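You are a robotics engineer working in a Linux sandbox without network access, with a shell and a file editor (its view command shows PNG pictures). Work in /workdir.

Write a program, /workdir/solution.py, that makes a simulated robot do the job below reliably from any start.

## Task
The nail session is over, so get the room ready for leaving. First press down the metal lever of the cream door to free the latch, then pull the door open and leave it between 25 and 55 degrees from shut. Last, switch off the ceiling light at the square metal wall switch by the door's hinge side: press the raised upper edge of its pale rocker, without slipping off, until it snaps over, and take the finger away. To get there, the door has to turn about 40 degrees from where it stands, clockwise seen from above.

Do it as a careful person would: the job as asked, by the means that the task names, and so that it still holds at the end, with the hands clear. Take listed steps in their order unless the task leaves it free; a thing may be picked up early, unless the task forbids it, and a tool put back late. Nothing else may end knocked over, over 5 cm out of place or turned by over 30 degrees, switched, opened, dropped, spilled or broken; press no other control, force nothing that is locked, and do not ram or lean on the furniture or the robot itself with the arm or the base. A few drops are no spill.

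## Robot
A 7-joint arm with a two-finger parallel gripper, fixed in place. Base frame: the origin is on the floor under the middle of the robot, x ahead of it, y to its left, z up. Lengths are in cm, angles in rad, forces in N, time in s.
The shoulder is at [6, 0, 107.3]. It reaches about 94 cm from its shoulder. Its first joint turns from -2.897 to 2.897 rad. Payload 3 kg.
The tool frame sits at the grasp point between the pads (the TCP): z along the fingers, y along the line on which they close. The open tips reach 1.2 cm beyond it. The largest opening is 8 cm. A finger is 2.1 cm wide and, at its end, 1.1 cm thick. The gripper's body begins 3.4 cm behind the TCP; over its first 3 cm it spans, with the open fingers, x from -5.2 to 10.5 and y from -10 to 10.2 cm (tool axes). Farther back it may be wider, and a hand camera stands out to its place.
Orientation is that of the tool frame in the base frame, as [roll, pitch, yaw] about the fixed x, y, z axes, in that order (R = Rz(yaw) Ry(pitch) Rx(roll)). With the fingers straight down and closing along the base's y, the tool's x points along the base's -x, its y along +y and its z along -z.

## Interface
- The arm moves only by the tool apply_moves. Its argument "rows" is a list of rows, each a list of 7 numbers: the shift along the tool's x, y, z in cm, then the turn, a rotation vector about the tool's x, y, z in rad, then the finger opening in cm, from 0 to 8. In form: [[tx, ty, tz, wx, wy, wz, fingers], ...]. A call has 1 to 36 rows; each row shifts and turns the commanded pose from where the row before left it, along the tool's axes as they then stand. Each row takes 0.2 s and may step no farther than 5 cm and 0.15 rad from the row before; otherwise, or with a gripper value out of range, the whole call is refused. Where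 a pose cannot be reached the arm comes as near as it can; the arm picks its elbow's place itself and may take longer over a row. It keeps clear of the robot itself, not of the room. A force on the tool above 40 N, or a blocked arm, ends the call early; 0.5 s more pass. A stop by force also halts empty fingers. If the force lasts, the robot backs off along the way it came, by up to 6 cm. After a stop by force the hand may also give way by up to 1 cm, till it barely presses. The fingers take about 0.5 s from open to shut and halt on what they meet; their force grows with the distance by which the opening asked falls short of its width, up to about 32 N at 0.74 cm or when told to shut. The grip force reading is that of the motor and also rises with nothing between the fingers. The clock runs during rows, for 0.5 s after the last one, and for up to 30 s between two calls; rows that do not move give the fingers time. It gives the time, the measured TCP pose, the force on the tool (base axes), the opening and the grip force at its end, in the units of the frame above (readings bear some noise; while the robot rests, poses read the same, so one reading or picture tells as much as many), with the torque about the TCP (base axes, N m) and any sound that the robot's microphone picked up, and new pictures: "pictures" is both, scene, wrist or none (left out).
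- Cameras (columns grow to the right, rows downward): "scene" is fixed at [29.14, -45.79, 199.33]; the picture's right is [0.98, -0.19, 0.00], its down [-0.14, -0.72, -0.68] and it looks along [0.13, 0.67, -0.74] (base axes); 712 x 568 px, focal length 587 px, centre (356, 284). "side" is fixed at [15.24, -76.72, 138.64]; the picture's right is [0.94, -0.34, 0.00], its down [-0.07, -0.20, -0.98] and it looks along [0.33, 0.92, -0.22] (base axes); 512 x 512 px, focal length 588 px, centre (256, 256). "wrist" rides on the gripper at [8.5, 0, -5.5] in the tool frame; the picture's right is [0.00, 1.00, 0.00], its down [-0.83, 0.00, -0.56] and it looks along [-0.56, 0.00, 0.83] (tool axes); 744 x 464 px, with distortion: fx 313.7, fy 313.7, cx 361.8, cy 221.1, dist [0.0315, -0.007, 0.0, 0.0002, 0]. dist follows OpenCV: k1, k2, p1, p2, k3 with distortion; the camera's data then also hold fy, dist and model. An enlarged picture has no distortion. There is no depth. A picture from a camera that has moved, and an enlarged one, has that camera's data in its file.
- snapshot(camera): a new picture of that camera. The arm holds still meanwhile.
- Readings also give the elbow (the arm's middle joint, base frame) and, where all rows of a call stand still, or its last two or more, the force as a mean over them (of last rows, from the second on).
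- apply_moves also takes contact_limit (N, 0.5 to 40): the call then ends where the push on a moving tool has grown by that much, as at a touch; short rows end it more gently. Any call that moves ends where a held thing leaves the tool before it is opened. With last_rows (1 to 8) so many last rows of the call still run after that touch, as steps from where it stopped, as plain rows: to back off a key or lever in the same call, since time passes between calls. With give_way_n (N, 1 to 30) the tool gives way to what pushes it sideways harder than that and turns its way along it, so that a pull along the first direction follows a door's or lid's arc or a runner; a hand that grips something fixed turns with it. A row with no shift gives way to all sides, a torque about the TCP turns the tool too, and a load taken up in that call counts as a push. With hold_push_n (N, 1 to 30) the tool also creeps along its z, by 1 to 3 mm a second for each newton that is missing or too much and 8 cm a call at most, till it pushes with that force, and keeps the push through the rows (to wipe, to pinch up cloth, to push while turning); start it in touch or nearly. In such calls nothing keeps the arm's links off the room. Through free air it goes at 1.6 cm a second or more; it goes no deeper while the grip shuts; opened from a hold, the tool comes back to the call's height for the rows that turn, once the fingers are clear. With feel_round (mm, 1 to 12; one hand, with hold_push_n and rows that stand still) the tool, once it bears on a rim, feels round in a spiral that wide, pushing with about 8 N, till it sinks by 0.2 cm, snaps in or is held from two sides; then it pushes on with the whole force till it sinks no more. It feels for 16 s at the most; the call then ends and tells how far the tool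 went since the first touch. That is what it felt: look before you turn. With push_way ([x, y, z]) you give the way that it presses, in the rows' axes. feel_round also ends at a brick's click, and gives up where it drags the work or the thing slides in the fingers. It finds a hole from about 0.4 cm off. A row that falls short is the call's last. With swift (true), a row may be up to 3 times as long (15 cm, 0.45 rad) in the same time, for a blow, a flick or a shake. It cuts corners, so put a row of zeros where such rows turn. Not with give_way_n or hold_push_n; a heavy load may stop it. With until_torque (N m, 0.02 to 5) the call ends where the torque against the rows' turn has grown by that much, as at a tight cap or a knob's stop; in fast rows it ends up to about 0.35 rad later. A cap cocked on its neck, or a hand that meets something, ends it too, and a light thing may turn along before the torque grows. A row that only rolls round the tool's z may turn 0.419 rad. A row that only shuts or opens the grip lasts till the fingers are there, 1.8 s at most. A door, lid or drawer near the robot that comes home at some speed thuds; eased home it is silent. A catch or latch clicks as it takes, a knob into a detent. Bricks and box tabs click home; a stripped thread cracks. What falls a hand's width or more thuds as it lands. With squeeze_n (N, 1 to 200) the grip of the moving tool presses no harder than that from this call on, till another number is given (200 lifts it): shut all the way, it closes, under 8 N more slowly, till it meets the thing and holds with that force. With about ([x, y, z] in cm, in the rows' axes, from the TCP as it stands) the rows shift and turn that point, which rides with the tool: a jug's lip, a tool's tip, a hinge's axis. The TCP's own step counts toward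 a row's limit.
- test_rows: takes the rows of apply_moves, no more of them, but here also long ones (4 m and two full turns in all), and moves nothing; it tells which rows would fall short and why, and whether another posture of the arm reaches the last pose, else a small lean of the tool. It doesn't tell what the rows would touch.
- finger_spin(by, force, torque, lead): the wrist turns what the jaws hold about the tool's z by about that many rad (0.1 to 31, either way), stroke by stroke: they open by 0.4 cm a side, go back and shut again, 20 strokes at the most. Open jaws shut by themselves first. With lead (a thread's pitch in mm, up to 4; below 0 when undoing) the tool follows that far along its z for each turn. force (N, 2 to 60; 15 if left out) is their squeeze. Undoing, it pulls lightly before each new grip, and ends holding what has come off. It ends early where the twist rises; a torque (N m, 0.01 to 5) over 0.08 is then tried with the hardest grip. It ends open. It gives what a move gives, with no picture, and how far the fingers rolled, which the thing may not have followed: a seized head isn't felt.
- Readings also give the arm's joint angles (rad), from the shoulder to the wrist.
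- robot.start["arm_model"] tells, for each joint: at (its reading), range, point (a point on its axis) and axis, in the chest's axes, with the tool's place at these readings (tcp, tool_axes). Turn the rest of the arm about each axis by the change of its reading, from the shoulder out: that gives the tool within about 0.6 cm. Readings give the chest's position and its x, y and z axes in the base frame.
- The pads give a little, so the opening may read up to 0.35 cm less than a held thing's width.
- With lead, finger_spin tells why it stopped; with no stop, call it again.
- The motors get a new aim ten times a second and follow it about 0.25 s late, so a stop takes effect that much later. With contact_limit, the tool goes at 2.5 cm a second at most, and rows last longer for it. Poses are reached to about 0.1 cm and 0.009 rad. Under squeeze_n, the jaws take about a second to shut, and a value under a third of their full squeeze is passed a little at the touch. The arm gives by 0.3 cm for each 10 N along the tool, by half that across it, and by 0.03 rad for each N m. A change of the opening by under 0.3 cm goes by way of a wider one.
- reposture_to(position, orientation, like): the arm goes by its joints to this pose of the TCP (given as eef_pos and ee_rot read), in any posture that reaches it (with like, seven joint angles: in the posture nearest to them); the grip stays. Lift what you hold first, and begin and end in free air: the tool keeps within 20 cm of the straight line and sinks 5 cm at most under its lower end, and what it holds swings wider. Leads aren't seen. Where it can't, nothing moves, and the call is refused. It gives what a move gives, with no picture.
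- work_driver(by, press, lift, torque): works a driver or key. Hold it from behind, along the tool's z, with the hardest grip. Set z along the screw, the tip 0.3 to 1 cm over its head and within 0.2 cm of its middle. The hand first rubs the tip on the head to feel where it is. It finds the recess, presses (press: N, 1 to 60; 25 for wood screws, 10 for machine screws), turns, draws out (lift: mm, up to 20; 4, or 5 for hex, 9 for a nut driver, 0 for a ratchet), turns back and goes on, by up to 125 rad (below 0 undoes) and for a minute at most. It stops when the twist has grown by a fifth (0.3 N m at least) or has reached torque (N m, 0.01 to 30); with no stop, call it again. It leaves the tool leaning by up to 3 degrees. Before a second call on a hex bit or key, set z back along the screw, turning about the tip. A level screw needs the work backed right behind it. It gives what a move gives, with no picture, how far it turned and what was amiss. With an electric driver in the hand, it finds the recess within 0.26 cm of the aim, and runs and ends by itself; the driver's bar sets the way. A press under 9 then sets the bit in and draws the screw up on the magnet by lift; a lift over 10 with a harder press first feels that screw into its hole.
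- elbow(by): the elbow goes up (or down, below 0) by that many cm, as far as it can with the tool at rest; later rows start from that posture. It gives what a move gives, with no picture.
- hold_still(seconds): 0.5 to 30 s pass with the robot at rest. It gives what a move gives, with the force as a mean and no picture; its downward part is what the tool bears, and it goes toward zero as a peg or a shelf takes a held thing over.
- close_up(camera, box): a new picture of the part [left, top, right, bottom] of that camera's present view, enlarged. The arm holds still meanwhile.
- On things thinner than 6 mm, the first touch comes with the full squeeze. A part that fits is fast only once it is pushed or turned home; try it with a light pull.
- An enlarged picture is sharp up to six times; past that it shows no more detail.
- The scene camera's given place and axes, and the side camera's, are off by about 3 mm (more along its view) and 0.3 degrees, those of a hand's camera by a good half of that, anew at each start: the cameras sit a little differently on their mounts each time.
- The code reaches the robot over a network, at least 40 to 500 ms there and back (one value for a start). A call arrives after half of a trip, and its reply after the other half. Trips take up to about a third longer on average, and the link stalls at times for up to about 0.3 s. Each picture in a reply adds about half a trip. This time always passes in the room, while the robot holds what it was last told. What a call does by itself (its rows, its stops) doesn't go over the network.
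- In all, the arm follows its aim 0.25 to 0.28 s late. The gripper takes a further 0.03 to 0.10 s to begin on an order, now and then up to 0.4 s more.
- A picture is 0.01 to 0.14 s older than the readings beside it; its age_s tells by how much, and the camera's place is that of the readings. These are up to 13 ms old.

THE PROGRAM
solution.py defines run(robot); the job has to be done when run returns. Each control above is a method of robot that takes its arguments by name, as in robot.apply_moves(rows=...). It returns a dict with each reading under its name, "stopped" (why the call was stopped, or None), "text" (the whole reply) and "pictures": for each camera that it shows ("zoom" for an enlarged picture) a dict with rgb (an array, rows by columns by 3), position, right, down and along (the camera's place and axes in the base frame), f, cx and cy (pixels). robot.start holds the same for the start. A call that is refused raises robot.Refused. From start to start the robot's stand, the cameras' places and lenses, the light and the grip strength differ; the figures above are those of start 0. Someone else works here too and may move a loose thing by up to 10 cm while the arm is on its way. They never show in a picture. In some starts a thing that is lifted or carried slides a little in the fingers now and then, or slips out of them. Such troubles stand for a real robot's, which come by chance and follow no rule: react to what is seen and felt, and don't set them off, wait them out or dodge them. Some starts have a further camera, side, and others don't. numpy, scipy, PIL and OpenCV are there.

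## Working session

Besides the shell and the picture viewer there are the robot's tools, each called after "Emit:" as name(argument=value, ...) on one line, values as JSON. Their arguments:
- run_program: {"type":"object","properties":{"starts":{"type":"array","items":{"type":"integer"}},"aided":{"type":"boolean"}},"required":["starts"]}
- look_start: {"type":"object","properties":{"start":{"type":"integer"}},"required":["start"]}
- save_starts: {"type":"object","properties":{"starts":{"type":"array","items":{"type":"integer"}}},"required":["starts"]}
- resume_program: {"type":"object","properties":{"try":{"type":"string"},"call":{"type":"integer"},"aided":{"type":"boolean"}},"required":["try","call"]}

Start 0 reads:
clock: 0.0
eef_pos: [44.53, -6.81, 130.97]
ee_rot: [-3.141, 0.0, 3.142]
wrist_force: [-0.1, 0.4, -0.7]
torque: [0.02, -0.01, -0.02]
opening: 8.0
grip_force: 0.0
joint angles: [-0.047, -0.471, -0.089, 1.929, -0.04, 1.682, -0.133]
elbow: [-0.85, -0.6, 139.24]
chest position: [0.01, -0.0, 107.31]
chest axes: [[1.0, 0.0, 0.0], [0.0, 1.0, 0.0], [0.0, 0.0, 1.0]]
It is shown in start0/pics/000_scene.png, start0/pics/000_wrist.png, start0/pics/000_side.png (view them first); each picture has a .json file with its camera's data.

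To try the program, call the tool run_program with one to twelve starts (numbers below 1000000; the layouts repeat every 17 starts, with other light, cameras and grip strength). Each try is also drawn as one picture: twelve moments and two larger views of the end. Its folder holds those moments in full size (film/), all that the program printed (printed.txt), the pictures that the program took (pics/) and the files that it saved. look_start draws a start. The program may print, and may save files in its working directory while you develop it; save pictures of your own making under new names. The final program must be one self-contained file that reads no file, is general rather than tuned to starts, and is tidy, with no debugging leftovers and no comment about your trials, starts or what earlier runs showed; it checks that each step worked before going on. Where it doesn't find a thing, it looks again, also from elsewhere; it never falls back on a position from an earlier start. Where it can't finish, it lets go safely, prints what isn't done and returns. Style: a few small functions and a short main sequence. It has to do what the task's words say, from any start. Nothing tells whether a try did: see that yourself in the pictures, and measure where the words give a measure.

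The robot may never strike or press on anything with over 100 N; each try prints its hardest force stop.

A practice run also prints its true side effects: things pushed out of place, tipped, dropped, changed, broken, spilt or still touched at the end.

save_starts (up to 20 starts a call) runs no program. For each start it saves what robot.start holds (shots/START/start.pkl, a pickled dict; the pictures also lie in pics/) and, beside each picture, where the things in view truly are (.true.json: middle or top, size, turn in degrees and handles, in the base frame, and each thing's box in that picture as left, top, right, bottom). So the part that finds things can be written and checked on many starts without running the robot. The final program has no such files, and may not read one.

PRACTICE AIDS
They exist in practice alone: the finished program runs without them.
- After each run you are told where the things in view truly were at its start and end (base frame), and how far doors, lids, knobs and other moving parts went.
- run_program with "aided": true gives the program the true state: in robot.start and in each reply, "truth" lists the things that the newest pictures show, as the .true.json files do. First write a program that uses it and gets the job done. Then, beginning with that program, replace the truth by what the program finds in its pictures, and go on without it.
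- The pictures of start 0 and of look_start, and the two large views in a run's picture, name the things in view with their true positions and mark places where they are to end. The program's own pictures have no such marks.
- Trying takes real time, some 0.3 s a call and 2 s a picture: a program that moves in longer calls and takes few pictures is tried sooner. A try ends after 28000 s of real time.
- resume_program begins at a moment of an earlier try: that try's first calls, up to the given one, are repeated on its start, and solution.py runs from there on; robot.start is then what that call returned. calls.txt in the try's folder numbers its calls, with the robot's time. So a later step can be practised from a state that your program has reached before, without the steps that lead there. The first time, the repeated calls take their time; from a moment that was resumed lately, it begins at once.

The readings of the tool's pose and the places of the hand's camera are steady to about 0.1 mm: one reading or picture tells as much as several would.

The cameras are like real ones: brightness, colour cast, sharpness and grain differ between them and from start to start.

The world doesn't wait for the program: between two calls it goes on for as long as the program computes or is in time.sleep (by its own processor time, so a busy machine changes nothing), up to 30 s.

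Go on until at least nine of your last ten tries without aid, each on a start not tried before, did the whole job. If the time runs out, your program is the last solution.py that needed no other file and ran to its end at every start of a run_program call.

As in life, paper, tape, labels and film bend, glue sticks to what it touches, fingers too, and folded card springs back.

```bash
cd /workdir; ls -laR . | head -50; cat start0/pics/*.json; nproc; python3 -c "import sys,cv2,scipy,numpy;print(sys.version,cv2.__version__,scipy.__version__,numpy.__version__)"; pip list 2>/dev/null
```

```text
.:
total 16
drwxr-xr-x  4 agent agent 4096 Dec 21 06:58 .
drwxr-xr-x 22 root  root  4096 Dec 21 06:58 ..
drwxr-xr-x  2 agent agent 4096 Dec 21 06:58 pics
drwxr-xr-x  3 agent agent 4096 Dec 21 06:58 start0

./pics:
total 8
drwxr-xr-x 2 agent agent 4096 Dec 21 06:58 .
drwxr-xr-x 4 agent agent 4096 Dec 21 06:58 ..

./start0:
total 12
drwxr-xr-x 3 agent agent 4096 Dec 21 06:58 .
drwxr-xr-x 4 agent agent 4096 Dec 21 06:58 ..
drwxr-xr-x 2 agent agent 4096 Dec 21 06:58 pics

./start0/pics:
total 1144
drwxr-xr-x 2 agent agent   4096 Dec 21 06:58 .
drwxr-xr-x 3 agent agent   4096 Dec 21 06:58 ..
-rw-r--r-- 1 agent agent    197 Jan  1  1970 000_scene.json
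-rw-r--r-- 1 agent agent 505793 Jan  1  1970 000_scene.png
-rw-r--r-- 1 agent agent    197 Jan  1  1970 000_side.json
-rw-r--r-- 1 agent agent 269434 Jan  1  1970 000_side.png
-rw-r--r-- 1 agent agent    268 Jan  1  1970 000_wrist.json
-rw-r--r-- 1 agent agent 371816 Jan  1  1970 000_wrist.png
{"position": [29.14, -45.79, 199.33], "right": [0.9827, -0.1851, 0.0], "down": [-0.1362, -0.7229, -0.6773], "along": [0.1254, 0.6656, -0.7357], "f": 587.1, "cx": 356.0, "cy": 284.0, "age_s": 0.077}{"position": [15.24, -76.72, 138.64], "right": [0.9394, -0.3428, 0.0], "down": [-0.0738, -0.2023, -0.9765], "along": [0.3348, 0.9174, -0.2154], "f": 588.2, "cx": 256.0, "cy": 256.0, "age_s": 0.098}{"position": [36.05, -6.76, 136.42], "right": [-0.0009, 1.0, -0.0005], "down": [0.8275, 0.0011, 0.5615], "along": [0.5615, 0.0001, -0.8275], "f": 313.7, "cx": 361.8, "cy": 221.1, "fy": 313.7, "dist": [0.0315, -0.007, 0.0, 0.0002, 0], "model": "radial", "age_s": 0.087}2
3.13.15 (main, Aug  5 2026, 12:25:43) [GCC 15.3.0] 4.12.0 1.16.1 2.3.5
```

View /workdir/start0/pics/000_scene.png

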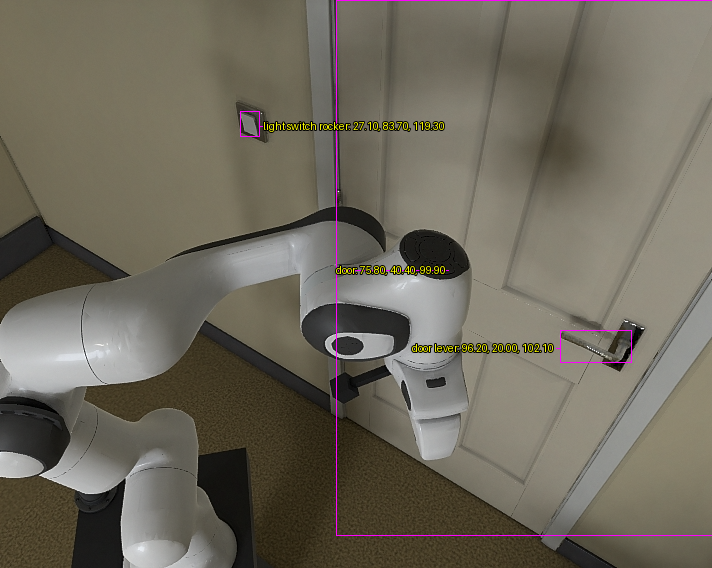

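View /workdir/start0/pics/000_wrist.png

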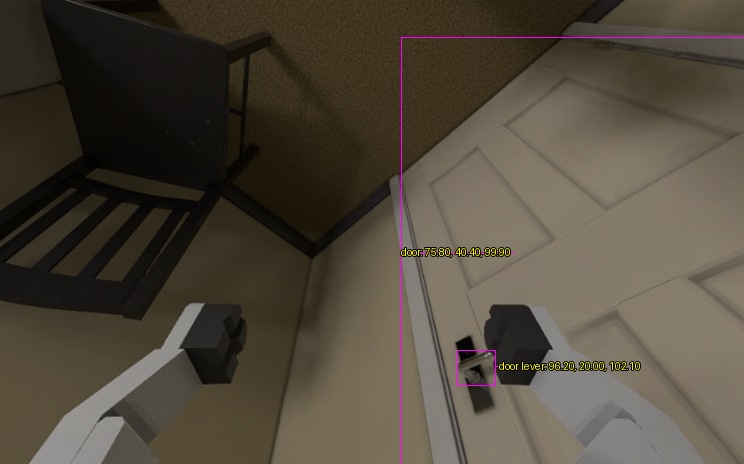

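View /workdir/start0/pics/000_side.png

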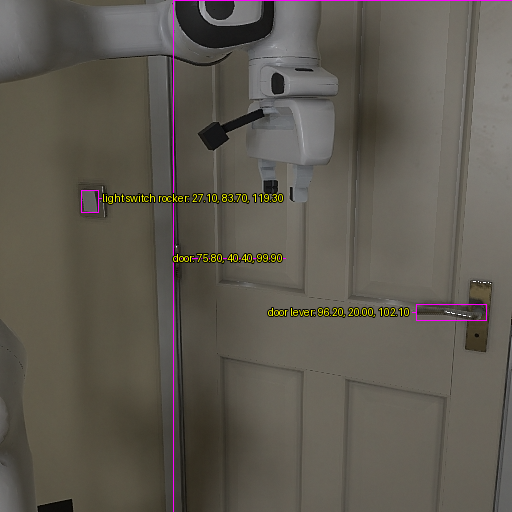

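Emit:
save_starts(starts=[0,1,2,3,4,5,6,7,8,9,10,11,12,13,14,15,16])

```text
shots/0: start.pkl, pics/000_scene.true.json, pics/000_wrist.true.json, pics/000_side.true.json
shots/1: start.pkl, pics/000_scene.true.json, pics/000_wrist.true.json, pics/000_side.true.json
shots/2: start.pkl, pics/000_scene.true.json, pics/000_wrist.true.json, pics/000_side.true.json
shots/3: start.pkl, pics/000_scene.true.json, pics/000_wrist.true.json, pics/000_side.true.json
shots/4: start.pkl, pics/000_scene.true.json, pics/000_wrist.true.json, pics/000_side.true.json
shots/5: start.pkl, pics/000_scene.true.json, pics/000_wrist.true.json, pics/000_side.true.json
shots/6: start.pkl, pics/000_scene.true.json, pics/000_wrist.true.json, pics/000_side.true.json
shots/7: start.pkl, pics/000_scene.true.json, pics/000_wrist.true.json, pics/000_side.true.json
shots/8: start.pkl, pics/000_scene.true.json, pics/000_wrist.true.json, pics/000_side.true.json
shots/9: start.pkl, pics/000_scene.true.json, pics/000_wrist.true.json, pics/000_side.true.json
shots/10: start.pkl, pics/000_scene.true.json, pics/000_wrist.true.json, pics/000_side.true.json
shots/11: start.pkl, pics/000_scene.true.json, pics/000_wrist.true.json, pics/000_side.true.json
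shots/12: start.pkl, pics/000_scene.true.json, pics/000_wrist.true.json, pics/000_side.true.json
shots/13: start.pkl, pics/000_scene.true.json, pics/000_wrist.true.json, pics/000_side.true.json
shots/14: start.pkl, pics/000_scene.true.json, pics/000_wrist.true.json, pics/000_side.true.json
shots/15: start.pkl, pics/000_scene.true.json, pics/000_wrist.true.json, pics/000_side.true.json
shots/16: start.pkl, pics/000_scene.true.json, pics/000_wrist.true.json, pics/000_side.true.json
```

```bash
cd /workdir; ls -R shots/0; cat shots/0/pics/*.true.json; python3 -c "
import pickle,numpy as np
s=pickle.load(open('shots/0/start.pkl','rb'))
for k,v in s.items():
    if k=='pictures':
        for c,p in v.items(): print(c,{a:(b.shape if hasattr(b,'shape') else b) for a,b in p.items()})
    else: print(k,v)
"
```

```text
shots/0:
pics
start.pkl

shots/0/pics:
000_scene.json
000_scene.png
000_scene.true.json
000_side.json
000_side.png
000_side.true.json
000_wrist.json
000_wrist.png
000_wrist.true.json
{"time_s": 0.0, "things": [{"name": "door lever", "centre": [96.2, 20.0, 102.1], "handles": [[88.5, 16.7, 102.2]], "moves": "turns", "axis": [-0.71, -0.71, 0.0], "pivot": [97.6, 15.8, 102.0], "now": -0.0, "shut_open": [0.0, 40.0], "box": [560, 330, 631, 362]}, {"name": "door", "centre": [75.8, 40.4, 99.9], "handles": [[89.4, 15.6, 97.8]], "moves": "turns", "axis": [0.0, 0.0, -1.0], "pivot": [46.4, 66.5, 100.0], "now": 0.0, "shut_open": [0.0, 100.0], "box": [336, 0, 712, 535]}, {"name": "light switch rocker", "centre": [27.1, 83.7, 119.3], "handles": [[27.2, 83.8, 117.3]], "moves": "turns", "axis": [0.71, -0.71, 0.0], "pivot": [27.2, 83.8, 119.3], "now": 7.0, "shut_open": [-7.0, 7.0], "box": [240, 111, 259, 136]}]}{"time_s": 0.0, "things": [{"name": "door lever", "centre": [96.2, 20.0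, 102.1], "handles": [[88.5, 16.7, 102.2]], "moves": "turns", "axis": [-0.71, -0.71, 0.0], "pivot": [97.6, 15.8, 102.0], "now": -0.0, "shut_open": [0.0, 40.0], "box": [416, 304, 486, 320]}, {"name": "door", "centre": [75.8, 40.4, 99.9], "handles": [[89.4, 15.6, 97.8]], "moves": "turns", "axis": [0.0, 0.0, -1.0], "pivot": [46.4, 66.5, 100.0], "now": 0.0, "shut_open": [0.0, 100.0], "box": [173, 0, 512, 512]}, {"name": "light switch rocker", "centre": [27.1, 83.7, 119.3], "handles": [[27.2, 83.8, 117.3]], "moves": "turns", "axis": [0.71, -0.71, 0.0], "pivot": [27.2, 83.8, 119.3], "now": 7.0, "shut_open": [-7.0, 7.0], "box": [81, 190, 98, 212]}]}{"time_s": 0.0, "things": [{"name": "door lever", "centre": [96.2, 20.0, 102.1], "handles": [[88.5, 16.7, 102.2]], "moves": "turns", "axis": [-0.71, -0.71, 0.0], "pivot": [97.6, 15.8, 102.0], "now": -0.0, "shut_open": [0.0, 40.0], "box": [457, 350, 495, 385]}, {"name": "door", "centre": [75.8, 40.4, 99.9], "handles": [[89.4, 15.6, 97.8]], "moves": "turns", "axis": [0.0, 0.0, -1.0], "pivot": [46.4, 66.5, 100.0], "now": 0.0, "shut_open": [0.0, 100.0], "box": [401, 37, 764, 470]}, {"name": "light switch rocker", "centre": [27.1, 83.7, 119.3], "handles": [[27.2, 83.8, 117.3]], "moves": "turns", "axis": [0.71, -0.71, 0.0], "pivot": [27.2, 83.8, 119.3], "now": 7.0, "shut_open": [-7.0, 7.0]}]}stopped None
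text clock: 0.0
eef_pos: [44.53, -6.81, 130.97]
ee_rot: [-3.141, 0.0, 3.142]
wrist_force: [-0.1, 0.4, -0.7]
torque: [0.02, -0.01, -0.02]
opening: 8.0
grip_force: 0.0
joint angles: [-0.047, -0.471, -0.089, 1.929, -0.04, 1.682, -0.133]
elbow: [-0.85, -0.6, 139.24]
chest position: [0.01, -0.0, 107.31]
chest axes: [[1.0, 0.0, 0.0], [0.0, 1.0, 0.0], [0.0, 0.0, 1.0]]
clock 0.0
eef_pos [44.53, -6.81, 130.97]
ee_rot [-3.141, 0.0, 3.142]
wrist_force [-0.1, 0.4, -0.7]
torque [0.02, -0.01, -0.02]
opening 8.0
grip_force 0.0
joint angles [-0.047, -0.471, -0.089, 1.929, -0.04, 1.682, -0.133]
elbow [-0.85, -0.6, 139.24]
chest position [0.01, -0.0, 107.31]
chest axes [[1.0, 0.0, 0.0], [0.0, 1.0, 0.0], [0.0, 0.0, 1.0]]
scene {'position': (3,), 'right': (3,), 'down': (3,), 'along': (3,), 'f': 587.1, 'cx': 356.0, 'cy': 284.0, 'age_s': 0.077, 'rgb': (568, 712, 3)}
wrist {'position': (3,), 'right': (3,), 'down': (3,), 'along': (3,), 'f': 313.7, 'cx': 361.8, 'cy': 221.1, 'fy': 313.7, 'dist': (5,), 'model': 'radial', 'age_s': 0.087, 'rgb': (464, 744, 3)}
side {'position': (3,), 'right': (3,), 'down': (3,), 'along': (3,), 'f': 588.2, 'cx': 256.0, 'cy': 256.0, 'age_s': 0.098, 'rgb': (512, 512, 3)}
arm_model {'at': [-0.04782, -0.47141, -0.08971, 1.92859, -0.04067, 1.68302, -0.13265], 'range': [[-2.86234, 2.86234], [-1.72788, 1.72788], [-2.86234, 2.86234], [0.10472, 3.03687], [-2.86234, 2.86234], [-0.57596, 3.12414], [-3.64774, 2.07694]], 'point': [[6.0, 0.0, 0.0], [6.0, 0.0, 0.0], [-8.34, 0.69, 28.15], [-1.06, -0.4, 31.88], [35.81, -5.65, 44.37], [35.81, -5.65, 44.37], [44.53, -6.81, 33.66]], 'axis': [[0.0, 0.0, 1.0], [0.0478, 0.9989, 0.0], [-0.4537, 0.0217, 0.8909], [0.1274, 0.991, 0.0407], [0.985, -0.1312, 0.1117], [0.132, 0.9913, 0.0004], [-0.0002, 0.0004, -1.0]], 'slides': [False, False, False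, False, False, False, False], 'tcp': [44.53, -6.81, 23.66], 'tool_axes': [[-1.0, -0.0003, 0.0002], [-0.0003, 1.0, 0.0004], [-0.0002, 0.0004, -1.0]]}
```

```bash
cd /workdir; cat > show.py <<'E'
import pickle,json,numpy as np,glob
from PIL import Image
np.set_printoptions(precision=1,suppress=True,linewidth=200)
for i in range(17):
    s=pickle.load(open(f'shots/{i}/start.pkl','rb'))
    T={}
    for f in glob.glob(f'shots/{i}/pics/*.true.json'):
        for t in json.load(open(f))['things']: T[t['name']]=t
    print(i,s['eef_pos'],s['ee_rot'],s['chest position'],list(s['pictures']),s['pictures']['scene']['position'],s['pictures']['scene']['f'],s['pictures']['scene']['rgb'].shape,s['pictures']['wrist']['rgb'].shape)
    for n,t in T.items(): print('   ',n,t['centre'],t.get('handles'),t.get('axis'),t.get('pivot'),t.get('now'),t.get('shut_open'))
for cam in ['scene','wrist','side']:
    ims=[Image.open(f'shots/{i}/pics/000_{cam}.png') for i in range(17)]
    for k in range(0,17,9):
        W=Image.new('RGB',(3*600,3*480))
        for j,im in enumerate(ims[k:k+9]):
            im=im.copy(); im.thumbnail((600,480)); W.paste(im,((j%3)*600,(j//3)*480))
        W.save(f'pics/m_{cam}_{k}.png')
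E
python3 show.py
```

```text
0 [44.53, -6.81, 130.97] [-3.141, 0.0, 3.142] [0.01, -0.0, 107.31] ['scene', 'wrist', 'side'] [ 29.1 -45.8 199.3] 587.1 (568, 712, 3) (464, 744, 3)
    door lever [96.2, 20.0, 102.1] [[88.5, 16.7, 102.2]] [-0.71, -0.71, 0.0] [97.6, 15.8, 102.0] -0.0 [0.0, 40.0]
    door [75.8, 40.4, 99.9] [[89.4, 15.6, 97.8]] [0.0, 0.0, -1.0] [46.4, 66.5, 100.0] 0.0 [0.0, 100.0]
    light switch rocker [27.1, 83.7, 119.3] [[27.2, 83.8, 117.3]] [0.71, -0.71, 0.0] [27.2, 83.8, 119.3] 7.0 [-7.0, 7.0]
1 [39.46, 12.33, 135.0] [3.14, 0.002, -3.142] [0.02, 0.01, 107.29] ['scene', 'wrist', 'side'] [ 22.3 -36.8 208.5] 579.4 (568, 712, 3) (464, 744, 3)
    door lever [99.7, 16.5, 102.1] [[92.1, 13.2, 102.2]] [-0.71, -0.71, 0.0] [101.1, 12.3, 102.0] -0.0 [0.0, 40.0]
    door [79.3, 36.9, 99.9] [[92.9, 12.0, 97.8]] [0.0, 0.0, -1.0] [49.9, 62.9, 100.0] 0.0 [0.0, 100.0]
    light switch rocker [30.7, 80.2, 119.3] [[30.7, 80.2, 117.3]] [0.71, -0.71, 0.0] [30.8, 80.3, 119.3] 7.0 [-7.0, 7.0]
2 [25.62, 39.64, 137.13] [3.141, 0.0, -3.141] [-0.01, 0.02, 107.29] ['scene', 'wrist', 'side'] [ 72.6 -55.8 179.8] 649.6 (568, 712, 3) (464, 744, 3)
    door lever [92.7, 16.5, 102.1] [[85.0, 13.2, 102.2]] [-0.71, -0.71, 0.0] [94.0, 12.3, 102.0] -0.0 [0.0, 40.0]
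    door [72.3, 36.9, 99.9] [[85.8, 12.0, 97.8]] [0.0, 0.0, -1.0] [42.9, 62.9, 100.0] 0.0 [0.0, 100.0]
    light switch rocker [23.6, 80.2, 119.3] [[23.7, 80.2, 117.3]] [0.71, -0.71, 0.0] [23.7, 80.3, 119.3] 7.0 [-7.0, 7.0]
3 [21.85, 31.21, 132.26] [3.141, 0.0, 3.142] [0.0, -0.01, 107.3] ['scene', 'wrist', 'side'] [ 32.4 -34.4 208.9] 547.0 (568, 712, 3) (464, 744, 3)
    door lever [96.2, 20.0, 102.1] [[88.5, 16.7, 102.2]] [-0.71, -0.71, 0.0] [97.6, 15.8, 102.0] -0.0 [0.0, 40.0]
    door [75.8, 40.4, 99.9] [[89.4, 15.6, 97.8]] [0.0, 0.0, -1.0] [46.4, 66.5, 100.0] 0.0 [0.0, 100.0]
    light switch rocker [27.1, 83.7, 119.3] [[27.2, 83.8, 117.3]] [0.71, -0.71, 0.0] [27.2, 83.8, 119.3] 7.0 [-7.0, 7.0]
4 [20.28, 39.42, 140.47] [3.142, 0.0, -3.142] [0.0, 0.0, 107.3] ['scene', 'wrist', 'side'] [ 33.7 -50.1 198.6] 594.7 (568, 712, 3) (464, 744, 3)
    door lever [99.7, 16.5, 102.1] [[92.1, 13.2, 102.2]] [-0.71, -0.71, 0.0] [101.1, 12.3, 102.0] -0.0 [0.0, 40.0]
    door [79.3, 36.9, 99.9] [[92.9, 12.0, 97.8]] [0.0, 0.0, -1.0] [49.9, 62.9, 100.0] 0.0 [0.0, 100.0]
    light switch rocker [30.7, 80.2, 119.3] [[30.7, 80.2, 117.3]] [0.71, -0.71, 0.0] [30.8, 80.3, 119.3] 7.0 [-7.0, 7.0]
5 [37.41, 30.1, 135.2] [-3.142, 0.0, 3.142] [-0.01, 0.02, 107.3] ['scene', 'wrist', 'side'] [ 10.9 -34.4 209.2] 580.3 (568, 712, 3) (464, 744, 3)
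    door lever [92.7, 16.5, 102.1] [[85.0, 13.2, 102.2]] [-0.71, -0.71, 0.0] [94.0, 12.3, 102.0] -0.0 [0.0, 40.0]
    door [72.3, 36.9, 99.9] [[85.8, 12.0, 97.8]] [0.0, 0.0, -1.0] [42.9, 62.9, 100.0] 0.0 [0.0, 100.0]
    light switch rocker [23.6, 80.2, 119.3] [[23.7, 80.2, 117.3]] [0.71, -0.71, 0.0] [23.7, 80.3, 119.3] 7.0 [-7.0, 7.0]
6 [44.0, 3.25, 137.52] [-3.141, 0.0, 3.141] [0.01, 0.0, 107.3] ['scene', 'wrist', 'side'] [ 22.2 -41.6 202.4] 582.9 (568, 712, 3) (464, 744, 3)
    door lever [96.2, 20.0, 102.1] [[88.5, 16.7, 102.2]] [-0.71, -0.71, 0.0] [97.6, 15.8, 102.0] -0.0 [0.0, 40.0]
    door [75.8, 40.4, 99.9] [[89.4, 15.6, 97.8]] [0.0, 0.0, -1.0] [46.4, 66.5, 100.0] 0.0 [0.0, 100.0]
    light switch rocker [27.1, 83.7, 119.3] [[27.2, 83.8, 117.3]] [0.71, -0.71, 0.0] [27.2, 83.8, 119.3] 7.0 [-7.0, 7.0]
7 [48.26, 26.78, 132.39] [-3.142, 0.0, -3.141] [0.01, -0.0, 107.3] ['scene', 'wrist', 'side'] [ 38.8 -96.3 196.7] 780.3 (568, 712, 3) (464, 744, 3)
    door lever [99.7, 16.5, 102.1] [[92.1, 13.2, 102.2]] [-0.71, -0.71, 0.0] [101.1, 12.3, 102.0] -0.0 [0.0, 40.0]
    door [79.3, 36.9, 99.9] [[92.9, 12.0, 97.8]] [0.0, 0.0, -1.0] [49.9, 62.9, 100.0] 0.0 [0.0, 100.0]
    light switch rocker [30.7, 80.2, 119.3] [[30.7, 80.2, 117.3]] [0.71, -0.71, 0.0] [30.8, 80.3, 119.3] 7.0 [-7.0, 7.0]
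8 [49.61, 5.52, 139.36] [-3.141, 0.0, 3.142] [-0.01, 0.0, 107.3] ['scene', 'wrist', 'side'] [ 21.4 -73.8 224.1] 780.3 (568, 712, 3) (464, 744, 3)
    door lever [92.7, 16.5, 102.1] [[85.0, 13.2, 102.2]] [-0.71, -0.71, 0.0] [94.0, 12.3, 102.0] -0.0 [0.0, 40.0]
    door [72.3, 36.9, 99.9] [[85.8, 12.0, 97.8]] [0.0, 0.0, -1.0] [42.9, 62.9, 100.0] 0.0 [0.0, 100.0]
    light switch rocker [23.6, 80.2, 119.3] [[23.7, 80.2, 117.3]] [0.71, -0.71, 0.0] [23.7, 80.3, 119.3] 7.0 [-7.0, 7.0]
9 [48.38, -3.18, 137.34] [3.141, 0.0, -3.142] [0.01, 0.01, 107.31] ['scene', 'wrist', 'side'] [ 34.5 -45.2 200.1] 580.3 (568, 712, 3) (464, 744, 3)
    door lever [96.2, 20.0, 102.1] [[88.5, 16.7, 102.2]] [-0.71, -0.71, 0.0] [97.6, 15.8, 102.0] -0.0 [0.0, 40.0]
    door [75.8, 40.4, 99.9] [[89.4, 15.6, 97.8]] [0.0, 0.0, -1.0] [46.4, 66.5, 100.0] 0.0 [0.0, 100.0]
    light switch rocker [27.1, 83.7, 119.3] [[27.2, 83.8, 117.3]] [0.71, -0.71, 0.0] [27.2, 83.8, 119.3] 7.0 [-7.0, 7.0]
10 [23.92, 35.41, 133.26] [-3.141, 0.0, 3.142] [0.01, 0.0, 107.32] ['scene', 'wrist', 'side'] [ 58.3 -38.7 206. ] 561.4 (568, 712, 3) (464, 744, 3)
    door lever [99.7, 16.5, 102.1] [[92.1, 13.2, 102.2]] [-0.71, -0.71, 0.0] [101.1, 12.3, 102.0] -0.0 [0.0, 40.0]
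    door [79.3, 36.9, 99.9] [[92.9, 12.0, 97.8]] [0.0, 0.0, -1.0] [49.9, 62.9, 100.0] 0.0 [0.0, 100.0]
    light switch rocker [30.7, 80.2, 119.3] [[30.7, 80.2, 117.3]] [0.71, -0.71, 0.0] [30.8, 80.3, 119.3] 7.0 [-7.0, 7.0]
11 [48.09, -6.09, 140.34] [3.141, 0.0, -3.141] [0.0, -0.01, 107.31] ['scene', 'wrist', 'side'] [ 41.7 -63.6 182. ] 672.4 (568, 712, 3) (464, 744, 3)
    door lever [92.7, 16.5, 102.1] [[85.0, 13.2, 102.2]] [-0.71, -0.71, 0.0] [94.0, 12.3, 102.0] -0.0 [0.0, 40.0]
    door [72.3, 36.9, 99.9] [[85.8, 12.0, 97.8]] [0.0, 0.0, -1.0] [42.9, 62.9, 100.0] 0.0 [0.0, 100.0]
    light switch rocker [23.6, 80.2, 119.3] [[23.7, 80.2, 117.3]] [0.71, -0.71, 0.0] [23.7, 80.3, 119.3] 7.0 [-7.0, 7.0]
12 [51.36, 11.06, 130.82] [3.141, 0.0, -3.142] [-0.01, 0.02, 107.29] ['scene', 'wrist', 'side'] [ 42.7 -46.  201.8] 577.2 (568, 712, 3) (464, 744, 3)
    door lever [92.7, 16.5, 102.1] [[85.0, 13.2, 102.2]] [-0.71, -0.71, 0.0] [94.0, 12.3, 102.0] -0.0 [0.0, 40.0]
    door [72.3, 36.9, 99.9] [[85.8, 12.0, 97.8]] [0.0, 0.0, -1.0] [42.9, 62.9, 100.0] 0.0 [0.0, 100.0]
    light switch rocker [23.6, 80.2, 119.3] [[23.7, 80.2, 117.3]] [0.71, -0.71, 0.0] [23.7, 80.3, 119.3] 7.0 [-7.0, 7.0]
13 [32.51, 36.0, 140.2] [3.141, 0.0, -3.141] [-0.0, 0.02, 107.3] ['scene', 'wrist', 'side'] [ 13.5 -46.9 199.9] 602.4 (568, 712, 3) (464, 744, 3)
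    door lever [92.7, 16.5, 102.1] [[85.0, 13.2, 102.2]] [-0.71, -0.71, 0.0] [94.0, 12.3, 102.0] -0.0 [0.0, 40.0]
    door [72.3, 36.9, 99.9] [[85.8, 12.0, 97.8]] [0.0, 0.0, -1.0] [42.9, 62.9, 100.0] 0.0 [0.0, 100.0]
    light switch rocker [23.6, 80.2, 119.3] [[23.7, 80.2, 117.3]] [0.71, -0.71, 0.0] [23.7, 80.3, 119.3] 7.0 [-7.0, 7.0]
14 [39.18, 28.88, 136.12] [3.141, 0.0, -3.141] [-0.01, -0.0, 107.31] ['scene', 'wrist', 'side'] [ 52.5 -66.6 174.4] 719.0 (568, 712, 3) (464, 744, 3)
    door lever [92.7, 16.5, 102.1] [[85.0, 13.2, 102.2]] [-0.71, -0.71, 0.0] [94.0, 12.3, 102.0] -0.0 [0.0, 40.0]
    door [72.3, 36.9, 99.9] [[85.8, 12.0, 97.8]] [0.0, 0.0, -1.0] [42.9, 62.9, 100.0] 0.0 [0.0, 100.0]
    light switch rocker [23.6, 80.2, 119.3] [[23.7, 80.2, 117.3]] [0.71, -0.71, 0.0] [23.7, 80.3, 119.3] 7.0 [-7.0, 7.0]
15 [39.24, 28.53, 137.22] [-3.141, 0.0, -3.141] [-0.0, -0.01, 107.3] ['scene', 'wrist', 'side'] [ 36.9 -92.5 202.5] 780.3 (568, 712, 3) (464, 744, 3)
    door lever [92.7, 16.5, 102.1] [[85.0, 13.2, 102.2]] [-0.71, -0.71, 0.0] [94.0, 12.3, 102.0] -0.0 [0.0, 40.0]
    door [72.3, 36.9, 99.9] [[85.8, 12.0, 97.8]] [0.0, 0.0, -1.0] [42.9, 62.9, 100.0] 0.0 [0.0, 100.0]
    light switch rocker [23.6, 80.2, 119.3] [[23.7, 80.2, 117.3]] [0.71, -0.71, 0.0] [23.7, 80.3, 119.3] 7.0 [-7.0, 7.0]
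16 [48.49, 1.49, 140.27] [-3.142, 0.0, 3.141] [0.0, -0.0, 107.31] ['scene', 'wrist', 'side'] [  7.4 -50.4 194.8] 614.4 (568, 712, 3) (464, 744, 3)
    door lever [92.7, 16.5, 102.1] [[85.0, 13.2, 102.2]] [-0.71, -0.71, 0.0] [94.0, 12.3, 102.0] -0.0 [0.0, 40.0]
    door [72.3, 36.9, 99.9] [[85.8, 12.0, 97.8]] [0.0, 0.0, -1.0] [42.9, 62.9, 100.0] 0.0 [0.0, 100.0]
    light switch rocker [23.6, 80.2, 119.3] [[23.7, 80.2, 117.3]] [0.71, -0.71, 0.0] [23.7, 80.3, 119.3] 7.0 [-7.0, 7.0]
```

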